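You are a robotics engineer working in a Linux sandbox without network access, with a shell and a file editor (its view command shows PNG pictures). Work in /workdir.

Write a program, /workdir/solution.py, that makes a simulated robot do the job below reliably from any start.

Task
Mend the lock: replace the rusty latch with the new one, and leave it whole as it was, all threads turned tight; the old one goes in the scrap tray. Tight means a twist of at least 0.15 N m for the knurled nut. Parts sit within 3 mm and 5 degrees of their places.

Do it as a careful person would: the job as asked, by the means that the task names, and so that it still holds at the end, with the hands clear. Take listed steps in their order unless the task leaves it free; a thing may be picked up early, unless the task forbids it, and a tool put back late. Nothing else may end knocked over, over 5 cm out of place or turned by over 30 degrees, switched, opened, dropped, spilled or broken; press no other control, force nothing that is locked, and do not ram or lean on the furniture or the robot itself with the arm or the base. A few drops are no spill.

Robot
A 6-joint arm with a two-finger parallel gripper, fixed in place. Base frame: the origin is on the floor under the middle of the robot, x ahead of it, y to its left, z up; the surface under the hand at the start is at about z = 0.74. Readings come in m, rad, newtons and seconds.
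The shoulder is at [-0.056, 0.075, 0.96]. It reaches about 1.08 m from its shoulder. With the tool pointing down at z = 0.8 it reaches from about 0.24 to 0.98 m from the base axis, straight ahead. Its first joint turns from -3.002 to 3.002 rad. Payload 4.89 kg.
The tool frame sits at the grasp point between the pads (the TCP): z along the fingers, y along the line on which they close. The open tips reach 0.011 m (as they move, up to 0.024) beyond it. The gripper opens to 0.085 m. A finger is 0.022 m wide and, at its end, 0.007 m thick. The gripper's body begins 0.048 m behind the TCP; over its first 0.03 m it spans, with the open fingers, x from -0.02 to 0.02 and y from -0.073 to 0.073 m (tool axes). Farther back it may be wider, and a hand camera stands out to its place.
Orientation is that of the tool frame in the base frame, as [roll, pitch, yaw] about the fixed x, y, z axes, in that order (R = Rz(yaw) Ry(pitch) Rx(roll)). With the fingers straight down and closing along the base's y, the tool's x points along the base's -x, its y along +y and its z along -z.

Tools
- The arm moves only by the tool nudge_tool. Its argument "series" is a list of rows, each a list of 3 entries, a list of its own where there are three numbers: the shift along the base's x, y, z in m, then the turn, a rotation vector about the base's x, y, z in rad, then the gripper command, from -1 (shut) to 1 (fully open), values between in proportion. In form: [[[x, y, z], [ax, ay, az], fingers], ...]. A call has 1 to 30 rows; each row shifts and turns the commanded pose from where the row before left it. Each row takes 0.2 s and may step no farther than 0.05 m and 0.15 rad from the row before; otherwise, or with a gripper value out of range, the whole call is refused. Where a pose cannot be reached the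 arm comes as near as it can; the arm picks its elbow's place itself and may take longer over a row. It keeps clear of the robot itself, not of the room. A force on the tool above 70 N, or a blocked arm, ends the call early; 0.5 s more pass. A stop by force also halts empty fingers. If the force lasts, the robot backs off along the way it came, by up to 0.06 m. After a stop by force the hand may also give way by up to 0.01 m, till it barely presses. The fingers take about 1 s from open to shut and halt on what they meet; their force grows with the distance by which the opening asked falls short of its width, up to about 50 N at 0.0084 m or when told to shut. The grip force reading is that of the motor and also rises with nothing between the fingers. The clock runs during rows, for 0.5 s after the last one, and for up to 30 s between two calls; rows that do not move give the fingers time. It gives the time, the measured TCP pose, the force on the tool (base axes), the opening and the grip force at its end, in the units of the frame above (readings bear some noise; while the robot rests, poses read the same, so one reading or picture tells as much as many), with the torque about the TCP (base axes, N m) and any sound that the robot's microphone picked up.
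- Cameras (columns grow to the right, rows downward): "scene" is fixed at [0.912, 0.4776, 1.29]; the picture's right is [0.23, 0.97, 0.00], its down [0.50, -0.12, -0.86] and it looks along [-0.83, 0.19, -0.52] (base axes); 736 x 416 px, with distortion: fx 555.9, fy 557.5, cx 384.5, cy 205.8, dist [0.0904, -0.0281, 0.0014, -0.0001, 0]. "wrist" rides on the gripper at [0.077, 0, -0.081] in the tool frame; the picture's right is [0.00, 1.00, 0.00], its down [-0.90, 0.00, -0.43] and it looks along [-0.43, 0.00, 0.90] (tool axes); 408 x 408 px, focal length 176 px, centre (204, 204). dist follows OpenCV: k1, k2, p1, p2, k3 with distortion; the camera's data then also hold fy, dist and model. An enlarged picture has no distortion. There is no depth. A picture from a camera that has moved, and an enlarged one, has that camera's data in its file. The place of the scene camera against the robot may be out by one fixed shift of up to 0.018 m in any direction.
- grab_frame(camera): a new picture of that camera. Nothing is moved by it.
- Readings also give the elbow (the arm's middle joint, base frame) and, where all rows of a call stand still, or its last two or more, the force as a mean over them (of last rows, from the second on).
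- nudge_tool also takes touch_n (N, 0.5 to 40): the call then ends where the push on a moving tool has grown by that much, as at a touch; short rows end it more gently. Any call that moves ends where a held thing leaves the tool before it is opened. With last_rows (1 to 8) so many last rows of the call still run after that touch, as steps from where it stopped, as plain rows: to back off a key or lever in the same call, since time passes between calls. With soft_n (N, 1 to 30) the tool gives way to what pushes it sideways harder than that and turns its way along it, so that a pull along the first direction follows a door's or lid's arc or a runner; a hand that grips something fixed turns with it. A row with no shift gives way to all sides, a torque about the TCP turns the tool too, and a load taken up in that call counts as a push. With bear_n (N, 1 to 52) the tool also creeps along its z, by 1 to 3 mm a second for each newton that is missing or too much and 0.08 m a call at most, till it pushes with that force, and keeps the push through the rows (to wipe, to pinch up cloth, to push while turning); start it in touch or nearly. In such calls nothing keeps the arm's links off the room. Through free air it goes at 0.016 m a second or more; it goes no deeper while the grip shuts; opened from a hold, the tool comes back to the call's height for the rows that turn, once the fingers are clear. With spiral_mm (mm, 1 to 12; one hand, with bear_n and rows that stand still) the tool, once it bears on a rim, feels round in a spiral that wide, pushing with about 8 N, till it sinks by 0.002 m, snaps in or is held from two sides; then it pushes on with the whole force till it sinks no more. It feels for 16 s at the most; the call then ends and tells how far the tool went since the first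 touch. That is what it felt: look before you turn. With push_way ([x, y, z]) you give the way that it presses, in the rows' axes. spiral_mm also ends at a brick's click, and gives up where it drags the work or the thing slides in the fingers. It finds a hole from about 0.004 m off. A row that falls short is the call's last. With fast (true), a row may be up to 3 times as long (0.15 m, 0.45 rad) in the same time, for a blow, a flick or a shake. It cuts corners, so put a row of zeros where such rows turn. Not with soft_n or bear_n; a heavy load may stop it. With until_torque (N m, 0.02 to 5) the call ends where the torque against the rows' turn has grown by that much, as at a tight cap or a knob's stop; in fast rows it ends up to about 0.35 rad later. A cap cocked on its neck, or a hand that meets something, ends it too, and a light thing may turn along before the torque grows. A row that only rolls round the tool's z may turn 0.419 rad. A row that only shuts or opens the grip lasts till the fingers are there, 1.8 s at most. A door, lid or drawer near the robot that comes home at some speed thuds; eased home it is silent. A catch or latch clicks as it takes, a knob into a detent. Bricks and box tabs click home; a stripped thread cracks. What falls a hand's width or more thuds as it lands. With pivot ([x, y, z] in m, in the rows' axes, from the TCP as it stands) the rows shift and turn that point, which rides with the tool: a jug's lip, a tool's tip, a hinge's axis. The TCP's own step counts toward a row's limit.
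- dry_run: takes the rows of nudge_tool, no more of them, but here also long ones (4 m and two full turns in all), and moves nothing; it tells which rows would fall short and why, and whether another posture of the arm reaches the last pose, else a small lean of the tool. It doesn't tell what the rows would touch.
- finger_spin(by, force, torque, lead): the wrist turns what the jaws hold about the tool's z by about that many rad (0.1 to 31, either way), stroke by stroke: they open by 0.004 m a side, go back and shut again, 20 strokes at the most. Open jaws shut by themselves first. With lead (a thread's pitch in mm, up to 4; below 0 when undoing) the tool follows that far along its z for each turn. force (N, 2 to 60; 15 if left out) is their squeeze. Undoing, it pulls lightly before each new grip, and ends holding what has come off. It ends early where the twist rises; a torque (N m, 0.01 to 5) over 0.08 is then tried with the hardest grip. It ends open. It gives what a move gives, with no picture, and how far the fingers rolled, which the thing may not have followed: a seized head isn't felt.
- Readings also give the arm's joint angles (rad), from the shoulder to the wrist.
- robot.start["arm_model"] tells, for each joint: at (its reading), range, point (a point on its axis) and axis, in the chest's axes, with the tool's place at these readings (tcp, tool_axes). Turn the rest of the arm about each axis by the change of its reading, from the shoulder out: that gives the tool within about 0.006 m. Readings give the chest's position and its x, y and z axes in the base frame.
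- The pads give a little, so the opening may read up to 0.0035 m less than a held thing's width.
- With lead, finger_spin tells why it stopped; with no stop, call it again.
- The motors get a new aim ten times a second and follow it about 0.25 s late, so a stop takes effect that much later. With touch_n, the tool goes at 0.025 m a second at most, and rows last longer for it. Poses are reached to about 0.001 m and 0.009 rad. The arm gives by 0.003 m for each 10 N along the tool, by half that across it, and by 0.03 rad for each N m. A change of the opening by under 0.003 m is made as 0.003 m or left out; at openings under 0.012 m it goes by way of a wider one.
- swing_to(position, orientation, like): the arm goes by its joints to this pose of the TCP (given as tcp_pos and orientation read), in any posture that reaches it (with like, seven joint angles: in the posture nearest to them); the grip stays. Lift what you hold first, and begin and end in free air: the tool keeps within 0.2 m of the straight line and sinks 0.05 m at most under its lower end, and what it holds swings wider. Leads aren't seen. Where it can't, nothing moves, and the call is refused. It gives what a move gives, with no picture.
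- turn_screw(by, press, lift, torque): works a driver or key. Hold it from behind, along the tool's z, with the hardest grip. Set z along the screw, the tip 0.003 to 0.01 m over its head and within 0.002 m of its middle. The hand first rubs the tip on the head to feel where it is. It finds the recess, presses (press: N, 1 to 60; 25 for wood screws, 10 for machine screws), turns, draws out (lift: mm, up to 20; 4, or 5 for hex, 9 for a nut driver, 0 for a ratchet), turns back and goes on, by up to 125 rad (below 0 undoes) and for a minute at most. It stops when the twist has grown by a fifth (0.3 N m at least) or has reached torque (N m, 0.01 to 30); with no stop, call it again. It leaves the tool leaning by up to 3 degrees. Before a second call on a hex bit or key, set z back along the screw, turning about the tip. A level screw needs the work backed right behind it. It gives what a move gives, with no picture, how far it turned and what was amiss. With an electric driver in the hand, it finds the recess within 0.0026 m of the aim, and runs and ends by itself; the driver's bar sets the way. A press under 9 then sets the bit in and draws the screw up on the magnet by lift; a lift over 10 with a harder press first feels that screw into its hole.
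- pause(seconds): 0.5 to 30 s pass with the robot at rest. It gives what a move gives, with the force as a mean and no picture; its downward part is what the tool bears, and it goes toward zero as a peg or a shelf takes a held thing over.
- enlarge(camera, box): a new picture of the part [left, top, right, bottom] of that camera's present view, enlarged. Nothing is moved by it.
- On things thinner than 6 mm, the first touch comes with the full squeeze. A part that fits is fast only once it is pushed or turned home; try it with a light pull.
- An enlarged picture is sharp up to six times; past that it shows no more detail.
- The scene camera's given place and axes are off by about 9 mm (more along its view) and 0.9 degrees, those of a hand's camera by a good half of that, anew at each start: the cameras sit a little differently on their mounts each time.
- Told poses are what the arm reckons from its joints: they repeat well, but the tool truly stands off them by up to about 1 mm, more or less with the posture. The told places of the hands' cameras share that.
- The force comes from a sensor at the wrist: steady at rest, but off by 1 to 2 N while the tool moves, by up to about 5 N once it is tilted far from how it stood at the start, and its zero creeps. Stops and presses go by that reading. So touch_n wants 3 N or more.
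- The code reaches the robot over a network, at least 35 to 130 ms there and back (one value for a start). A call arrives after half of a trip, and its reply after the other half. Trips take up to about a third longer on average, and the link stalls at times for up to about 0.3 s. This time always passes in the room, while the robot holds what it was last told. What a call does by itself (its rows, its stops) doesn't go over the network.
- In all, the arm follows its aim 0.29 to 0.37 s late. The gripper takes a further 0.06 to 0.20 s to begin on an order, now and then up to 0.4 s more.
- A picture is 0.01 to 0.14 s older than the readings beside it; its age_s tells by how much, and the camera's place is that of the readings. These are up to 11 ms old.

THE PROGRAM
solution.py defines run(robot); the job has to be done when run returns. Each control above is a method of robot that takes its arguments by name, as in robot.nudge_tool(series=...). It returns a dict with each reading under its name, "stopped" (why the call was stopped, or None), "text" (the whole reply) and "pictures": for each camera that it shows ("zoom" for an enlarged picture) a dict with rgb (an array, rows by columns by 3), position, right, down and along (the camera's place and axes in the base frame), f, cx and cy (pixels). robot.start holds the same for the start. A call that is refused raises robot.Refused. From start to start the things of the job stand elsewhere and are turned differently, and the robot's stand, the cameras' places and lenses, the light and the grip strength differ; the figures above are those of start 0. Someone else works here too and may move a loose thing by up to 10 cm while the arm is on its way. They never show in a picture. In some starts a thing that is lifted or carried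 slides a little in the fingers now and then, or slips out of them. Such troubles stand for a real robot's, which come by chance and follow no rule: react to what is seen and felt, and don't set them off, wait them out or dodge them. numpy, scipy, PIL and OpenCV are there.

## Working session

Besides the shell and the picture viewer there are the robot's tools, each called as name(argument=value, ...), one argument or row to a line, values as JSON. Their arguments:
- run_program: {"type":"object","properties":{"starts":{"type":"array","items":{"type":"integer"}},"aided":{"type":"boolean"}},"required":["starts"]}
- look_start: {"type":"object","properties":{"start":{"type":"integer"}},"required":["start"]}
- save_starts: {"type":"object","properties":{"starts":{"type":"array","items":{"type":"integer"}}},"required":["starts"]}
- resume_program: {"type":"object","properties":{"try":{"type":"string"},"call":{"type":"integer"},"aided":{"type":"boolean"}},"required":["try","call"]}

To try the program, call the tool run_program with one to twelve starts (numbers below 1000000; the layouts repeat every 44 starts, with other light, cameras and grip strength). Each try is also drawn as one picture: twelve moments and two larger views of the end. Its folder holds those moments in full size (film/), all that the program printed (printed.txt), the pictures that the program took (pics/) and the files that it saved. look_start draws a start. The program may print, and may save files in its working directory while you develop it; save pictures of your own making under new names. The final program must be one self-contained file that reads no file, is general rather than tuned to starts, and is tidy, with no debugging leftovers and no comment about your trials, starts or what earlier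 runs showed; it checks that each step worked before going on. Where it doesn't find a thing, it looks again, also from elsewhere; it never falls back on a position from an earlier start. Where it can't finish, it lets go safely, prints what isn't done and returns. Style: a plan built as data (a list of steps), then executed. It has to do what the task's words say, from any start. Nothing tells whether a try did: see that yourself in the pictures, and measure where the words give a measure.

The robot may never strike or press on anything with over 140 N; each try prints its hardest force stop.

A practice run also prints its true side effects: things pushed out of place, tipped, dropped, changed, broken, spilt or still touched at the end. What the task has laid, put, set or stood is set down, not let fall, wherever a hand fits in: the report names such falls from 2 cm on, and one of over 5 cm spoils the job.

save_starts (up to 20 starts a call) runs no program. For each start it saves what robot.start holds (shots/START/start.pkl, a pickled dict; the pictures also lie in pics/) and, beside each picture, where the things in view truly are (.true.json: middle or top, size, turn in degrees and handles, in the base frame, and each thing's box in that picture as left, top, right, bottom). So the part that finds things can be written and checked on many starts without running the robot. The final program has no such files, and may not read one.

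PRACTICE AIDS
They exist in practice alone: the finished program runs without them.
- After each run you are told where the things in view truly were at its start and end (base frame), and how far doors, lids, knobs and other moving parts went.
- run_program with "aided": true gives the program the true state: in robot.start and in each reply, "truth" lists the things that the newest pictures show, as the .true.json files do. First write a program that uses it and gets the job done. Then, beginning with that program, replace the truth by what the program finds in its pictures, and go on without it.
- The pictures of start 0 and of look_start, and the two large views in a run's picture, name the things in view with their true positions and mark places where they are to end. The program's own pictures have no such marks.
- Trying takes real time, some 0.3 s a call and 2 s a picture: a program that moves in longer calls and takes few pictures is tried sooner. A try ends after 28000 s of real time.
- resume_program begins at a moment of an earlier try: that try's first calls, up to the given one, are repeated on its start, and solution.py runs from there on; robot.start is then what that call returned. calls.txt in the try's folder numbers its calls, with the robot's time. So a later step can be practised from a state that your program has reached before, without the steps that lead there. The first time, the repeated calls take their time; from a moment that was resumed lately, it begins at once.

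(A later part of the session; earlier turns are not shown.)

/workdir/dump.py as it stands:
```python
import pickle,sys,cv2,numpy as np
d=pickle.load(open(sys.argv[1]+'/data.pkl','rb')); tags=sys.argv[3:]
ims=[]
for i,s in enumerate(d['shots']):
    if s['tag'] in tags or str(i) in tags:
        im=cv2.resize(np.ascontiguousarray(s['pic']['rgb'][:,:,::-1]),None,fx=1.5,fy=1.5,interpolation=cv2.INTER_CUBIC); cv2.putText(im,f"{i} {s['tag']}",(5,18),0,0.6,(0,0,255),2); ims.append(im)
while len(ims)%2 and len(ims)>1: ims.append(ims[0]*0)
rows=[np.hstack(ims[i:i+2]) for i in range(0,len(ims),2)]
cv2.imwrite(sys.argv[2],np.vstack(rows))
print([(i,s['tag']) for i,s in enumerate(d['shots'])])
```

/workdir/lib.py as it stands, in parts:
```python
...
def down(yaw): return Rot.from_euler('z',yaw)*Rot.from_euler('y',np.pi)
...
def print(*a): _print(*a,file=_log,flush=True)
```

View /tmp/a.png

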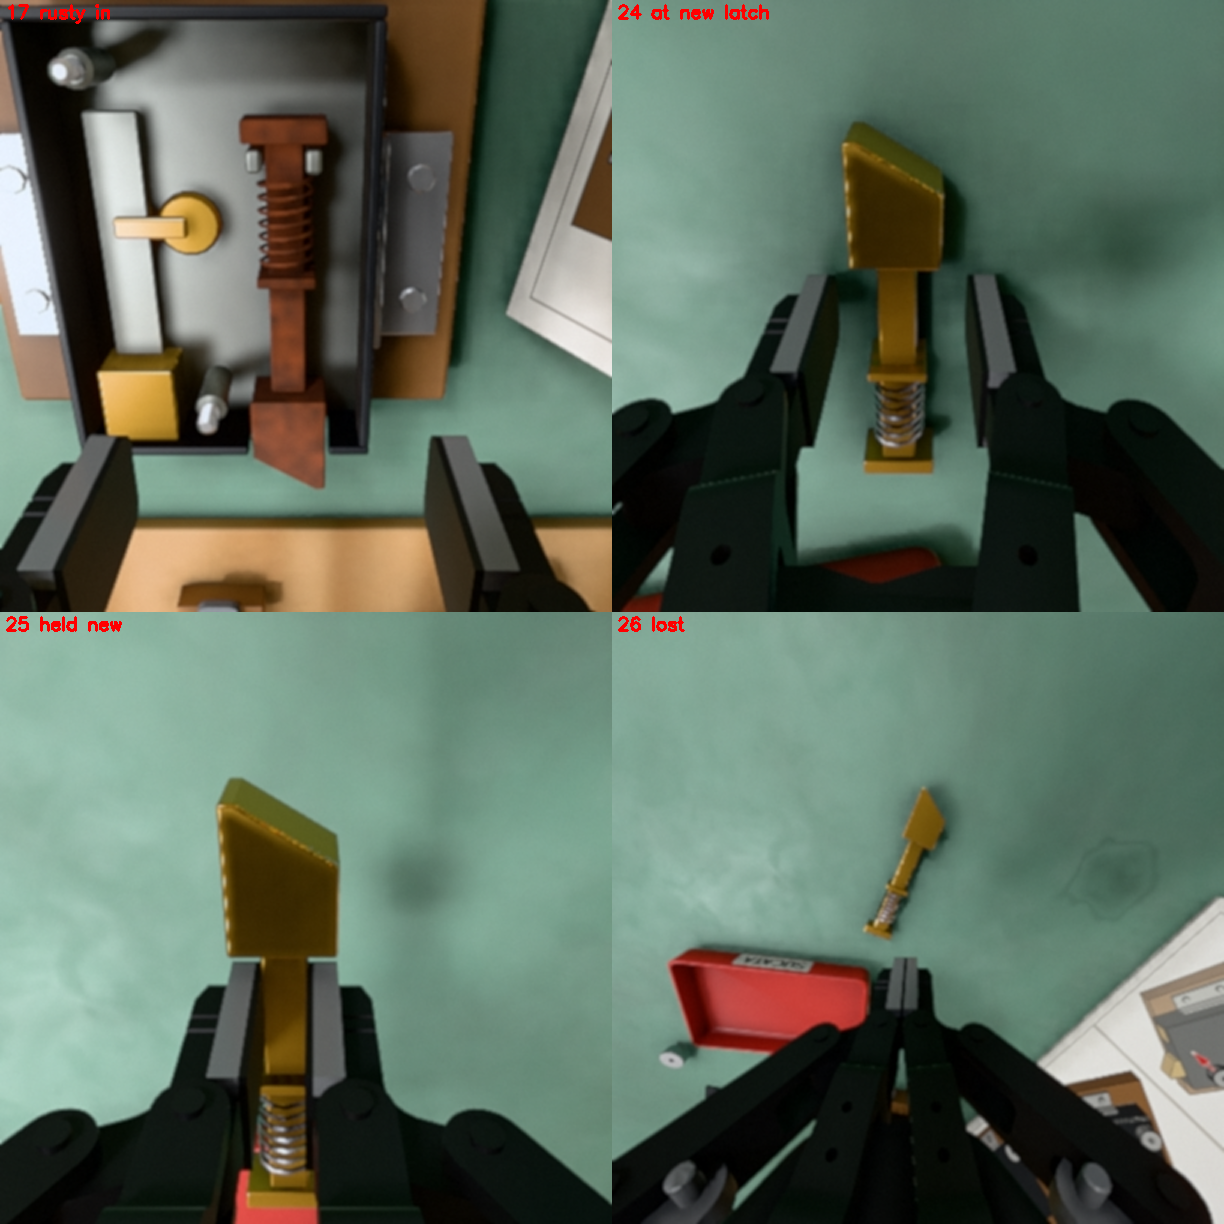

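```bash
cd /workdir; python3 dump.py runs/014_start21 /tmp/a.png 2 4 5 8; python3 dump.py runs/014_start21 /tmp/b.png 9 10 15 16; python3 - <<'E'
import json,glob,numpy as np,pickle
from scipy.spatial.transform import Rotation as Rot
S=set();M=set()
for i in range(44):
    t=json.load(open(f'shots/{i}/pics/000_scene.true.json')); t=t if isinstance(t,list) else t.get('things',t)
    d=pickle.load(open(f'shots/{i}/start.pkl','rb')); w=d['pictures']['wrist']; R=Rot.from_euler('xyz',d['orientation']).inv()
    M.add((tuple(np.round(R.apply(np.array(w['position'])-d['tcp_pos']),3)),tuple(np.round(R.apply(w['along']),2)),round(w['f'],1),w['rgb'].shape))
    for x in t: S.add((x['name'],tuple(x.get('size',[])),tuple(x.get('foot_top_z',[]))))
print(M)
for s in sorted(S): print(s)
E
```

```text
[(0, 'wide lock'), (1, 'cal'), (2, 'cal'), (3, 'cal'), (4, 'cal'), (5, 'cal'), (6, 'cal'), (7, 'wide bench'), (8, 'nut on'), (9, 'held nut'), (10, 'parked nut'), (11, 'nut on'), (12, 'held nut'), (13, 'parked nut'), (14, 'cover on'), (15, 'held cover'), (16, 'parked cover'), (17, 'rusty in'), (18, 'wide scrap tray'), (19, 'over scrap tray'), (20, 'held rusty'), (21, 'rusty in tray'), (22, 'wide new latch'), (23, 'over new latch'), (24, 'at new latch'), (25, 'held new'), (26, 'lost')]
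[(0, 'wide lock'), (1, 'cal'), (2, 'cal'), (3, 'cal'), (4, 'cal'), (5, 'cal'), (6, 'cal'), (7, 'wide bench'), (8, 'nut on'), (9, 'held nut'), (10, 'parked nut'), (11, 'nut on'), (12, 'held nut'), (13, 'parked nut'), (14, 'cover on'), (15, 'held cover'), (16, 'parked cover'), (17, 'rusty in'), (18, 'wide scrap tray'), (19, 'over scrap tray'), (20, 'held rusty'), (21, 'rusty in tray'), (22, 'wide new latch'), (23, 'over new latch'), (24, 'at new latch'), (25, 'held new'), (26, 'lost')]
{((np.float64(0.076), np.float64(0.0), np.float64(-0.082)), (np.float64(-0.43), np.float64(0.0), np.float64(0.9)), 176.4, (408, 408, 3)), ((np.float64(0.077), np.float64(-0.0), np.float64(-0.082)), (np.float64(-0.43), np.float64(-0.0), np.float64(0.9)), 176.4, (408, 408, 3)), ((np.float64(0.077), np.float64(-0.001), np.float64(-0.082)), (np.float64(-0.43), np.float64(0.0), np.float64(0.9)), 176.4, (408, 408, 3)), ((np.float64(0.076), np.float64(-0.001), np.float64(-0.082)), (np.float64(-0.43), np.float64(-0.0), np.float64(0.9)), 176.4, (408, 408, 3)), ((np.float64(0.079), np.float64(-0.0), np.float64(-0.081)), (np.float64(-0.43), np.float64(-0.0), np.float64(0.9)), 176.4, (408, 408, 3)), ((np.float64(0.077), np.float64(0.001), np.float64(-0.082)), (np.float64(-0.43), np.float64(0.0), np.float64(0.9)), 176.4, (408, 408, 3)), ((np.float64(0.078), np.float64(0.0), np.float64(-0.082)), (np.float64(-0.43), np.float64(-0.0), np.float64(0.9)), 176.4, (408, 408, 3))}
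('folded blue shorts', (0.317, 0.278, 0.016), (0.737, 0.758))
('folded blue shorts', (0.317, 0.278, 0.016), (0.753, 0.774))
('knurled nut', (0.022, 0.021, 0.013), (0.785, 0.798))
('leaflet', (0.42, 0.193, 0.265), (0.74, 1.005))
('lock cover', (0.12, 0.086, 0.024), (0.782, 0.806))
('new latch', (0.111, 0.022, 0.017), (0.74, 0.757))
('rusty latch', (0.111, 0.022, 0.017), (0.761, 0.778))
('scrap tray', (0.148, 0.088), ())
('scrap tray', (0.16, 0.1, 0.022), (0.74, 0.762))
('shank', (0.107, 0.016, 0.038), (0.76, 0.798))
```

View /tmp/a.png

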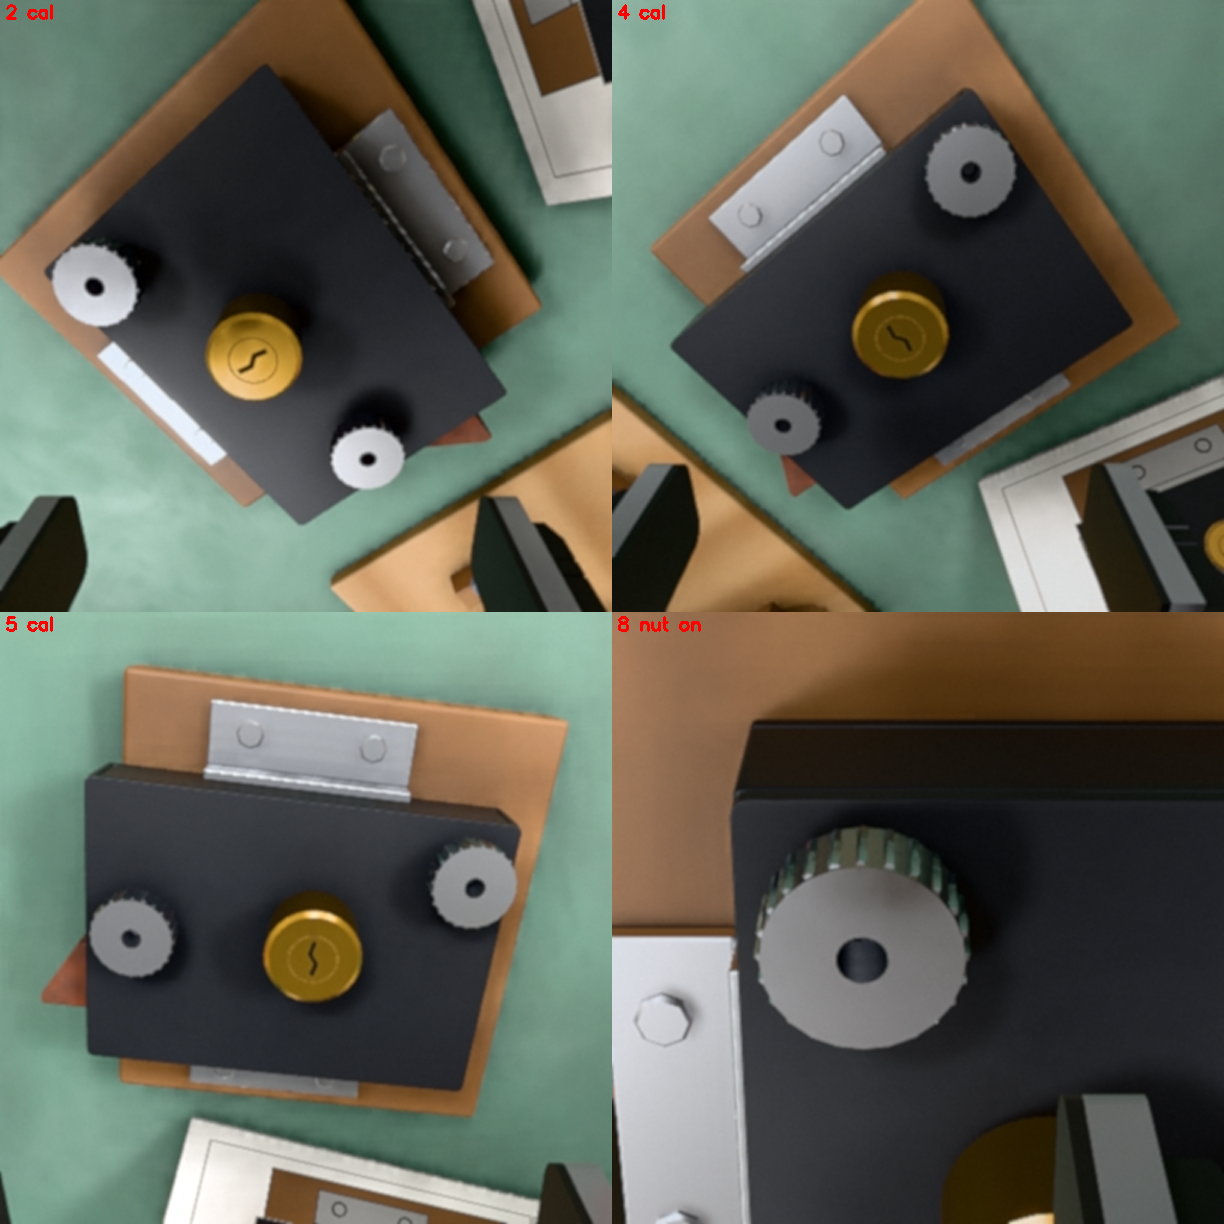

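View /tmp/b.png

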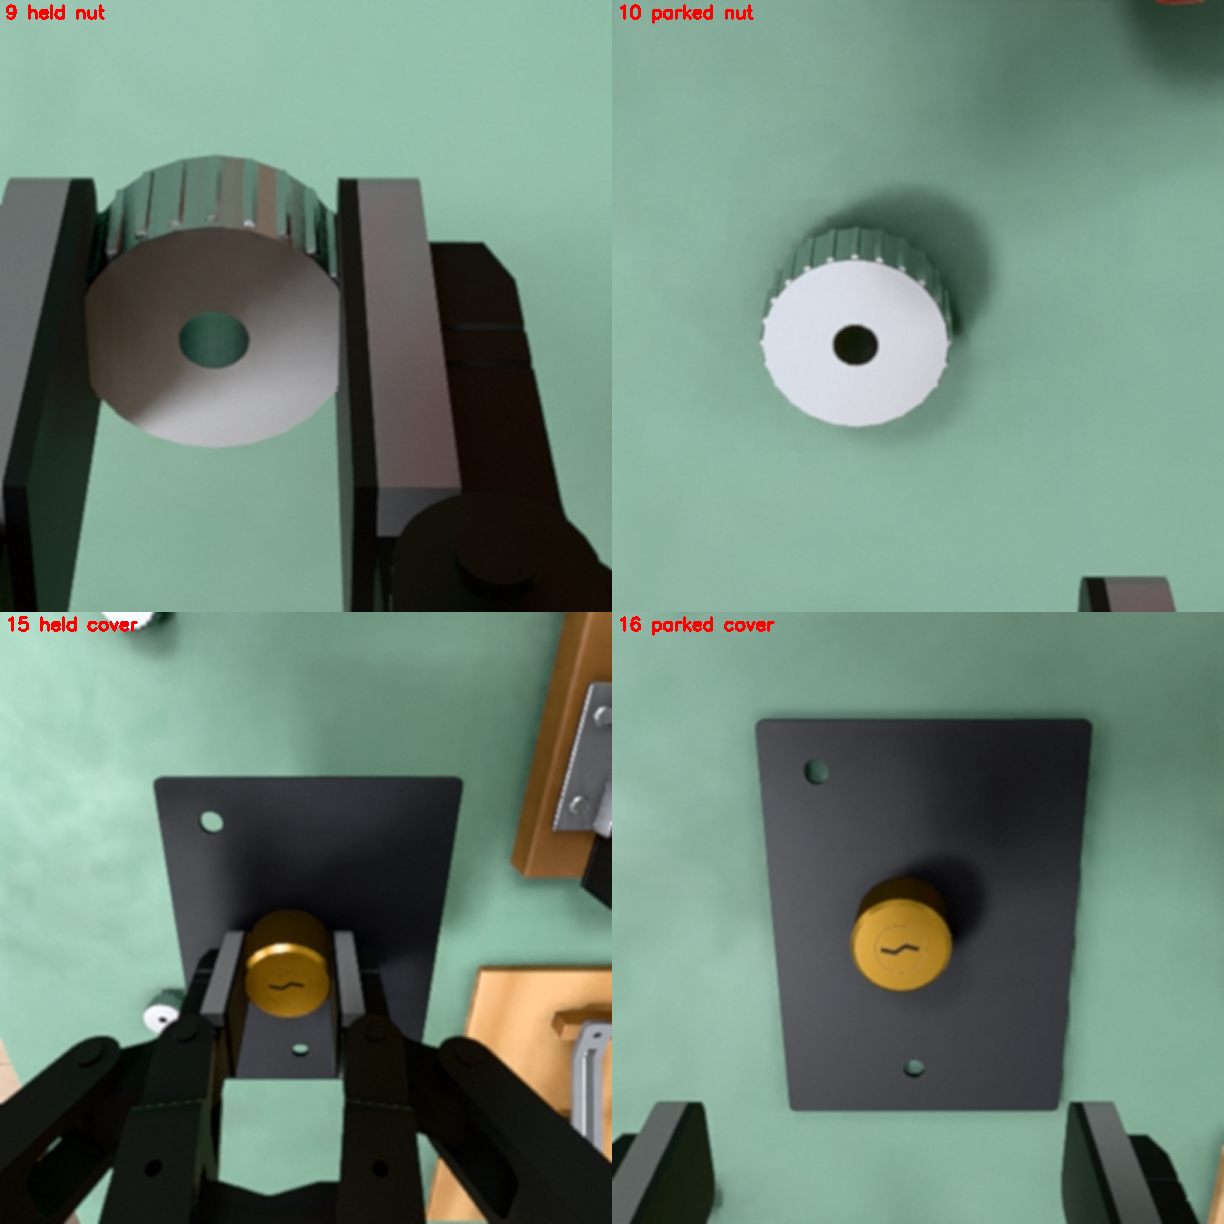

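```bash
cd /workdir; cat > geo.py <<'E'
import cv2
import numpy as np
from scipy.optimize import least_squares
from scipy.spatial.transform import Rotation

MM = 1e-3


# ---------------------------------------------------------------- poses

def pose(x=0.0, y=0.0, z=0.0, yaw=0.0):
    """A level pose as a 4 x 4 matrix."""
    return twist([x, y, z, 0.0, 0.0, yaw])


def twist(six):
    """A shift and a rotation vector as a 4 x 4 matrix."""
    matrix = np.eye(4)
    matrix[:3, :3] = Rotation.from_rotvec(six[3:]).as_matrix()
    matrix[:3, 3] = six[:3]
    return matrix


def moved(matrix, points):
    return np.asarray(points) @ matrix[:3, :3].T + matrix[:3, 3]


def yaw_of(matrix):
    return np.arctan2(matrix[1, 0], matrix[0, 0])


def tilt_of(matrix):
    return np.arccos(np.clip(matrix[2, 2], -1, 1))


def nearest_angle(angle, wanted, period=2 * np.pi):
    return wanted + (angle - wanted + period / 2) % period - period / 2


def unit(vectors):
    return vectors / (np.linalg.norm(vectors, axis=-1, keepdims=True) + 1e-12)


def hand_pose(reading):
    """The TCP with z up and x away from the wrist camera: level when the fingers point down."""
    matrix = np.eye(4)
    matrix[:3, :3] = Rotation.from_euler('xyz', reading['orientation']).as_matrix() * [-1, 1, -1]
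    matrix[:3, 3] = reading['tcp_pos']
    return matrix


# ---------------------------------------------------------------- shapes

class Prism:
    """An upright convex prism (corners anticlockwise, in mm) and points along its edges.

    edges tells which of them are looked for in a picture: the 'outline', the whole top
    'rim', the rim of a 'hole', or None for a prism that only hides others.
    """

    def __init__(self, corners, low, high, tint, edges='outline'):
        corners, low, high = np.array(corners) * MM, low * MM, high * MM
        self.tint, self.edges = tint, edges
        up = np.array([0.0, 0.0, 1.0])
        foot = np.c_[corners, np.full(len(corners), low)]
        head = foot + (high - low) * up
        sides = unit(np.cross(np.roll(foot, -1, 0) - foot, up))
        self.corners = np.vstack([foot, head])
        self.normals = np.vstack([sides, up, -up])
        self.offsets = np.r_[np.sum(sides * foot, 1), high, -low]
        lines = []
        for i, side in enumerate(sides):
            lines.append((head[i], head[(i + 1) % len(head)], side, up))
            if edges == 'outline':
                lines.append((foot[i], foot[(i + 1) % len(foot)], side, -up))
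                lines.append((foot[i], head[i], side, sides[i - 1]))
        rows = []
        for a, b, face, other in lines:
            count = max(1, round(np.linalg.norm(b - a) / (1.5 * MM)))
            rows += [(a + (b - a) * (k + 0.5) / count, unit(b - a), face, other) for k in range(count)]
        self.points, self.tangents, self.faces, self.others = np.array(rows).transpose(1, 0, 2)

    def entry(self, eye, points):
        """The share of the way from eye to each point at which the prism is met (inf: missed)."""
        slope = (points - eye) @ self.normals.T
        cut = (self.offsets - 0.05 * MM - self.normals @ eye) / np.where(slope == 0, 1e-12, slope)
        first = np.where(slope < 0, cut, 0).max(1)
        last = np.where(slope >= 0, cut, np.inf).min(1)
        return np.where(first < last, first, np.inf)

    def seen_edges(self, eye):
        """Edge points that face the eye, their tangents and the ways out of the prism."""
        sight = eye - self.points
        side, other = np.sum(sight * self.faces, 1) > 0, np.sum(sight * self.others, 1) > 0
        if self.edges == 'outline':
            keep, hint = side != other, self.faces + self.others
        else:
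            keep, hint = other, -self.faces if self.edges == 'hole' else self.faces
        out = unit(np.cross(self.tangents, sight))
        out *= np.sign(np.sum(out * hint, 1, keepdims=True))
        return self.points[keep], self.tangents[keep], out[keep]


def box(x0, x1, y0, y1, low, high, tint, edges='outline'):
    y0, y1 = sorted((y0, y1))
    return Prism([(x0, y0), (x1, y0), (x1, y1), (x0, y1)], low, high, tint, edges)


def disc(x, y, radius, low, high, tint, edges='outline'):
    angles = np.arange(32) * np.pi / 16
    return Prism(np.c_[x + radius * np.cos(angles), y + radius * np.sin(angles)], low, high, tint, edges)
E
cat > ort.py <<'E'
import pickle,sys,cv2,numpy as np
from geo import *
def cam(pic,mount=np.zeros(6)):
    T=np.eye(4); T[:3,:3]=np.array([pic['right'],pic['down'],pic['along']]).T; T[:3,3]=pic['position']; return T@twist(mount)
def proj(pic,P,mount=np.zeros(6)):
    q=moved(np.linalg.inv(cam(pic,mount)),P); return q[...,:2]/q[...,2:]*pic['f']+[pic['cx']-.5,pic['cy']-.5]
E
python3 - <<'E'
import pickle,numpy as np
from geo import *
from ort import *
d=pickle.load(open('runs/014_start21/data.pkl','rb'))
np.set_printoptions(precision=4,suppress=True,linewidth=150)
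for s in d['shots'][:10]:
    H=hand_pose(dict(tcp_pos=s['tcp'],orientation=s['ori'])); M=np.linalg.inv(H)@cam(s['pic'])
    print(s['tag'],M[:3,3]*1e3,Rotation.from_matrix(M[:3,:3]).as_euler('xyz',degrees=True),s['pic']['f'],s['pic']['cx'],s['pic']['cy'])
print({k:v for k,v in s['pic'].items() if k!='rgb'})
E
```

```text
wide lock [-76.6397  -0.5711  82.1545] [154.5897   0.0177  89.9997] 176.4 204.0 204.0
cal [-76.8434  -0.4785  82.0547] [154.5643   0.039   89.9748] 514.2 204.0 221.5
cal [-76.4501   0.2013  81.6186] [154.4285   0.0657  90.0595] 378.9 204.0 251.2
cal [-76.5043  -0.3117  81.994 ] [154.4161  -0.0048  90.0603] 514.2 204.0 259.4
cal [-76.8409  -0.5652  82.1943] [154.5185   0.0558  89.9972] 378.9 204.0 229.8
cal [-77.0847  -0.7235  82.0996] [154.5681  -0.0487  90.0277] 514.2 206.9 259.4
cal [-77.4546   0.1994  81.9452] [154.5326  -0.0133  90.0054] 378.9 206.1 251.2
wide bench [-76.8927  -1.0263  81.9448] [154.4955   0.0872  90.0796] 176.4 204.0 204.0
nut on [-76.0664  -0.3968  81.9488] [154.4707   0.0063  90.018 ] 1058.6 198.0 162.0
held nut [-76.5376  -0.2282  82.4546] [154.4538   0.084   89.9877] 1058.6 192.0 -36.0
{'position': array([0.3179, 0.4575, 0.9316]), 'right': array([-0.0034,  1.    ,  0.0021]), 'down': array([0.9014, 0.0021, 0.4331]), 'along': array([ 0.433 ,  0.0034, -0.9014]), 'f': 1058.6, 'cx': 192.0, 'cy': -36.0, 'age_s': 0.019}
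```

```bash
cd /workdir; cat > vis.py <<'E'
from geo import *

# ---------------------------------------------------------------- models

STUDS = [(-47.0, -28.0), (44.0, -3.0)]
KNOB = (-2.0, -6.0)


def nut_shape(x=0.0, y=0.0, z=0.0):
    return [disc(x, y, 10.5, z, z + 13, 'steel', 'rim'), disc(x, y, 2.5, z, z + 13, 'steel', 'hole')]


def cover_shape(z=0.0):
    return [box(-60, 60, -43, 43, z, z + 3, 'dark'), disc(*KNOB, 13, z + 3, z + 24, 'brass')]


def finger_shape(opening):
    half, tip = opening / MM / 2, -np.interp(opening, [0.022, 0.03, 0.04, 0.06, 0.085], [23.7, 23.3, 22.3, 18.6, 10.8])
    shape = []
    for s in (-1, 1):
        shape += [box(-11, 11, s * half, s * (half + 7), tip, tip + 37, 'dark'),
                  box(-9, 9, s * (half + 7), s * (half + 16), tip + 8, tip + 37, 'dark', None),
                  box(-21, 21, s * min(half, 5), s * 90, tip + 30, 70, 'dark', None)]
    return shape + [box(-21, 21, -10, 10, 38, 70, 'dark', None)]


def ramp(values, low, high):
    return np.clip((values - low) / (high - low), 0, 1)


class View:
    def __init__(self, picture, hand=None, opening=None, balance=np.ones(3)):
        self.rgb = picture['rgb'].astype(np.float32)
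        self.told = np.eye(4)
        self.told[:3] = np.array([picture[key] for key in ('right', 'down', 'along', 'position')]).T
        self.told[:3, :3] = Rotation.from_matrix(self.told[:3, :3]).as_matrix()
        self.focal = np.array([picture['f'], picture.get('fy', picture['f'])])
        self.centre = np.array([picture['cx'], picture['cy']]) - 0.5
        self.k1, self.k2 = picture.get('dist', [0, 0])[:2]
        self.hand, self.opening = hand, opening
        self.balance = balance
        self.camera = self.told
        self.maps = {}

    def pixels(self, points, camera=None):
        local = moved(np.linalg.inv(self.camera if camera is None else camera), points)
        flat = local[..., :2] / np.maximum(local[..., 2:], 1e-3)
        square = np.minimum(np.sum(flat ** 2, -1, keepdims=True), 1.5)
        return flat * (1 + self.k1 * square + self.k2 * square ** 2) * self.focal + self.centre

    def inside(self, pixels, margin=2):
        return np.all((pixels >= margin) & (pixels <= np.array(self.rgb.shape[1::-1]) - 1 - margin), -1)

    def hidden(self, points):
        eye, points = moved(np.linalg.inv(self.hand), self.camera[:3, 3]), moved(np.linalg.inv(self.hand), points)
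        return np.any([p.entry(eye, points) < 1 for p in finger_shape(self.opening - 0.001)], 0)

    def tint(self, name):
        if name not in self.maps:
            rgb = cv2.GaussianBlur(self.rgb, (0, 0), 0.7) / self.balance
            total = rgb.sum(2) + 20
            r, g, b = rgb.transpose(2, 0, 1) / total
            grey = 1 - ramp(np.maximum(np.abs(g - (r + b) / 2), np.abs(r - b) / 2), 0.035, 0.07)
            self.maps = {k: v.astype(np.float32) for k, v in dict(
                dark=1 - ramp(total, 190, 330),
                steel=grey * ramp(total, 150, 300),
                brass=ramp(np.minimum(r, g) - b, 0.1, 0.2),
                rust=ramp(r - g, 0.08, 0.16),
                wood=ramp(r - b, 0.08, 0.16),
                bench=ramp(g - r, 0.03, 0.07)).items()}
        return self.maps[name]


def sample(image, pixels):
    pixels = pixels.astype(np.float32)
    return cv2.remap(image, pixels[..., 0], pixels[..., 1], cv2.INTER_LINEAR, borderMode=cv2.BORDER_REPLICATE)


def match_edges(view, shape, place, reach, fingers=True):
    """Model points, the picture's edge points next to them, edge normals (per mm) and weights."""
    eye = moved(np.linalg.inv(place), view.camera[:3, 3])
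    found = []
    for index, prism in enumerate(shape):
        if not prism.edges:
            continue
        points, tangents, out = prism.seen_edges(eye)
        keep = np.ones(len(points), bool)
        for other in shape:
            if other is not prism and other.edges != 'hole' and len(points):
                keep &= other.entry(eye, points) > 1
                if other.tint == prism.tint and prism.edges == 'outline':
                    keep &= np.isinf(other.entry(eye, points + 0.7 * MM * out))
        at = view.pixels(moved(place, points))
        keep &= view.inside(at, 5)
        if fingers and len(points):
            keep &= ~view.hidden(moved(place, points + 0.7 * MM * out)) & ~view.hidden(moved(place, points))
        if not keep.any():
            continue
        points, tangents, out, at = points[keep], tangents[keep], out[keep], at[keep]
        along = unit(view.pixels(moved(place, points + MM * tangents)) - at)
        across = view.pixels(moved(place, points + MM * out)) - at
        across -= along * np.sum(across * along, 1, keepdims=True)
        scale = np.linalg.norm(across, axis=1)
        across = unit(across)
        span = max(2.5, reach * np.median(scale))
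        steps = np.arange(-np.ceil(span) - 4, np.ceil(span) + 4.1, 0.5)
        lines = at[:, None] + steps[:, None] * across[:, None]
        colour = sum(sample(view.rgb, lines + k * along[:, None]) for k in (-1.5, 0, 1.5)) / 3
        tint = sample(view.tint(prism.tint), lines)
        slope = np.linalg.norm(colour[:, 10:-6] - colour[:, 6:-10], axis=2)
        fall = (tint[:, :-16] + tint[:, 4:-12] - tint[:, 12:-4] - tint[:, 16:]) / 2
        steps = steps[8:-8]
        peak = np.zeros(slope.shape, bool)
        peak[:, 1:-1] = (slope[:, 1:-1] >= slope[:, :-2]) & (slope[:, 1:-1] > slope[:, 2:])
        merit = peak * slope / (slope + 25) * np.clip(0.25 + fall, 0, 1)
        best = np.clip(np.argmax(merit * np.exp(-0.5 * (steps / span) ** 2), 1), 1, len(steps) - 2)
        rows = np.arange(len(at))
        a, b, c = (slope[rows, best + k] for k in (-1, 0, 1))
        shift = steps[best] + 0.25 * np.clip((a - c) / np.minimum(a - 2 * b + c, -1e-6), -1, 1)
        found.append((points, at + shift[:, None] * across, across / scale[:, None], merit[rows, best], np.full(len(at),index), out))
    return [np.concatenate(column) for column in zip(*found)] if found else None
E
cat > cal0.py <<'E'
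import pickle,sys
from vis import *
np.set_printoptions(precision=2,suppress=True,linewidth=170)
def mk(s): return View(s['pic'],hand_pose(dict(tcp_pos=s['tcp'],orientation=s['ori'])),s['w'])
def draw(v,ms,scale=1.5):
    im=cv2.resize(v.rgb[:,:,::-1].astype(np.uint8),None,fx=scale,fy=scale,interpolation=cv2.INTER_CUBIC)
    for m,pl in ms:
        if m is None: continue
        for p,q,w in zip(v.pixels(moved(pl,m[0])),m[1],m[3]):
            cv2.circle(im,tuple((((p+.5)*scale-.5)*16).astype(int)),14,(0,0,255),-1,cv2.LINE_AA,4)
            if w>.15: cv2.circle(im,tuple((((q+.5)*scale-.5)*16).astype(int)),10,(0,255,0),-1,cv2.LINE_AA,4)
    return im
def grid(ims,fn,cols=2):
    while len(ims)%cols: ims.append(ims[0]*0)
    cv2.imwrite(fn,np.vstack([np.hstack(ims[i:i+cols]) for i in range(0,len(ims),cols)]))
def res(v,m,pl,cam=None): return np.sum((m[1]-v.pixels(moved(pl,m[0]),cam))*m[2],1)
LOCK=[box(-60,60,-43,43,-22,3,'dark'),disc(*KNOB,13,3,24,'brass')]+nut_shape(*STUDS[0],3)+nut_shape(*STUDS[1],3)
def calib(V,P0,free=False,shape=LOCK,reaches=(10,6,3,2,1,1)):
    x=np.zeros(12+3*len(V)); sig=np.r_[[.02,.02,.001,.002,.002,.1],[.005]*3,[.015]*3,[.0005 if free else 1e-6]*(3*len(V))]
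    def cams(x): return [pose(*x[12+3*i:15+3*i])@v.told@twist(x[6:12]) for i,v in enumerate(V)]
    for reach in reaches:
        P=P0@twist(x[:6])
        for v,c in zip(V,cams(x)): v.camera=c
        M=[match_edges(v,shape,P,reach) for v in V]
        def f(u):
            x=u*sig; P=P0@twist(x[:6]); k=reach*.15
            r=np.concatenate([res(v,m,P,c) for v,m,c in zip(V,M,cams(x))]); w=np.concatenate([m[3] for m in M])
            return np.r_[np.sign(r)*np.sqrt(w*np.log1p((r/k)**2)),u]
        x=least_squares(f,x/sig,method='lm').x*sig
    P=P0@twist(x[:6])
    for v,c in zip(V,cams(x)): v.camera=c
    return P,x,M
if __name__=='__main__':
    d=pickle.load(open('runs/014_start21/data.pkl','rb')); V=[mk(s) for s in d['shots'] if s['tag']=='cal']
    for free in (0,1):
        P,x,M=calib(V,pose(.455,.7,.782),free)
        print(x[:12]*1e3); print(x[12:].reshape(-1,3).T*1e3)
        print([np.median(np.abs(res(v,m,P)[m[3]>.3])).round(3) for v,m in zip(V,M)])
    print(np.array([v.hand[:3,3]+v.hand[:3,:3]@[-.0768,-.0003,.082]-v.told[:3,3] for v in V]).T*1e3)
    grid([draw(v,[(m,P)]) for v,m in list(zip(V,M))[1:5]],'/tmp/a.png')
E
time python3 cal0.py
```

```text
[ 0.6  -0.52 -0.41 -3.28 -1.2   0.02  6.48 -3.02 -7.33  4.07 -3.18 -0.17]
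[[ 0.  0. -0. -0. -0.  0.]
 [ 0. -0. -0.  0. -0.  0.]
 [ 0.  0. -0.  0.  0. -0.]]
[np.float64(0.17), np.float64(0.185), np.float64(0.247), np.float64(0.118), np.float64(0.114), np.float64(0.114)]
[ 0.62 -0.51 -0.21 -1.34 -2.23  1.39  6.31 -3.31 -7.46  2.4  -2.43 -1.73]
[[ 0.06  0.17 -0.18 -0.02 -0.05  0.03]
 [-0.02  0.03 -0.09  0.09 -0.09  0.07]
 [ 0.    0.05 -0.21  0.1   0.14 -0.04]]
[np.float64(0.139), np.float64(0.16), np.float64(0.142), np.float64(0.103), np.float64(0.077), np.float64(0.15)]
[[-0.11 -0.59 -0.3  -0.18 -0.45 -0.2 ]
 [ 0.15 -0.17 -0.02  0.2   0.23  0.8 ]
 [-0.05  0.38  0.01 -0.19 -0.1   0.05]]
real	0m12.509s
user	0m12.242s
sys	0m0.177s
```

View /tmp/a.png

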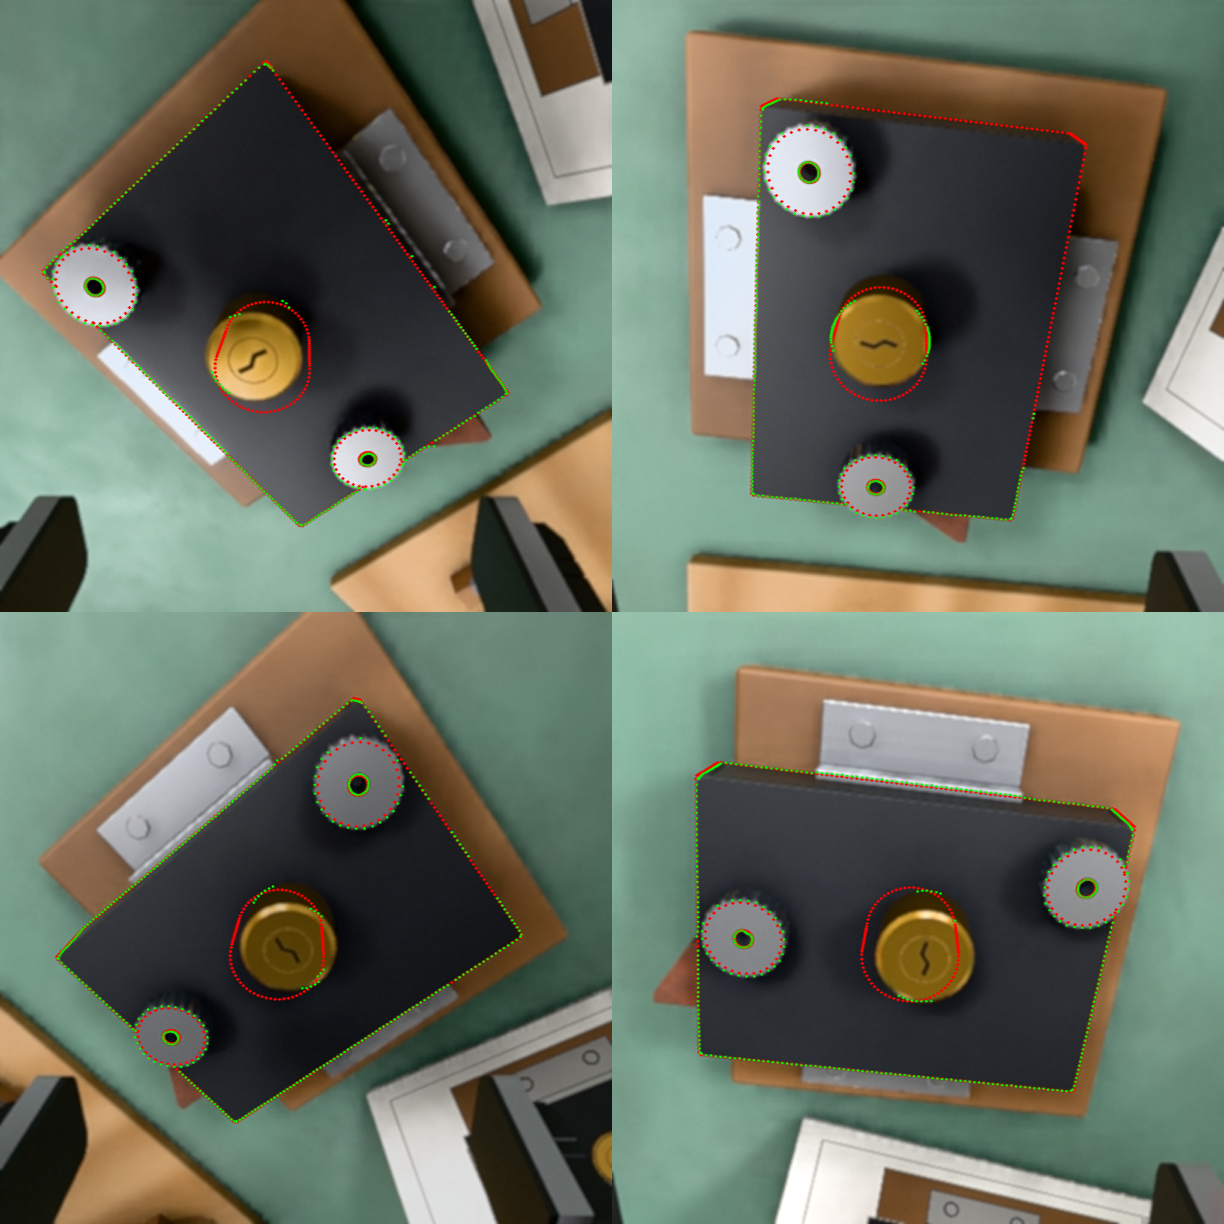

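```bash
cd /workdir; cat > m1.py <<'E'
from cal0 import *
d=pickle.load(open('runs/014_start21/data.pkl','rb')); S=d['shots']
mount=np.array([6.4,-3.2,-7.4,3,-2.8,-1])*1e-3
def ortho(s,P,z,x0,x1,y0,y1,k=9):
    v=mk(s); v.camera=v.told@twist(mount)
    X,Y=np.meshgrid(np.arange(x0,x1,1/k),np.arange(y1,y0,-1/k)); pts=np.stack([X,Y,X*0+z],-1)*MM
    im=np.ascontiguousarray((255*(sample(v.rgb,v.pixels(moved(P,pts)))/255)**.7)[:,:,::-1].astype(np.uint8))
    for x in range(x0,x1,5):
        cv2.line(im,((x-x0)*k,0),((x-x0)*k,8),(0,255,255)); 
        if x%10==0: cv2.putText(im,str(x),((x-x0)*k-8,22),0,.4,(0,255,255))
        for y in range(y0,y1,5): cv2.circle(im,((x-x0)*k,(y1-y)*k),1,(0,255,255),-1)
    for y in range(y0,y1,5): cv2.putText(im,str(y),(2,(y1-y)*k+4),0,.4,(0,255,255))
    return im
P=pose(.4556,.6995,.7818)
a=ortho(S[17],P,-4,-65,85,-45,50); b=ortho(S[23],pose(.114,.624,.74,np.radians(174)),17,-75,75,-20,20)
cv2.imwrite('/tmp/a.png',np.vstack([a,b]))
E
python3 m1.py
```

```text
(no output)
```

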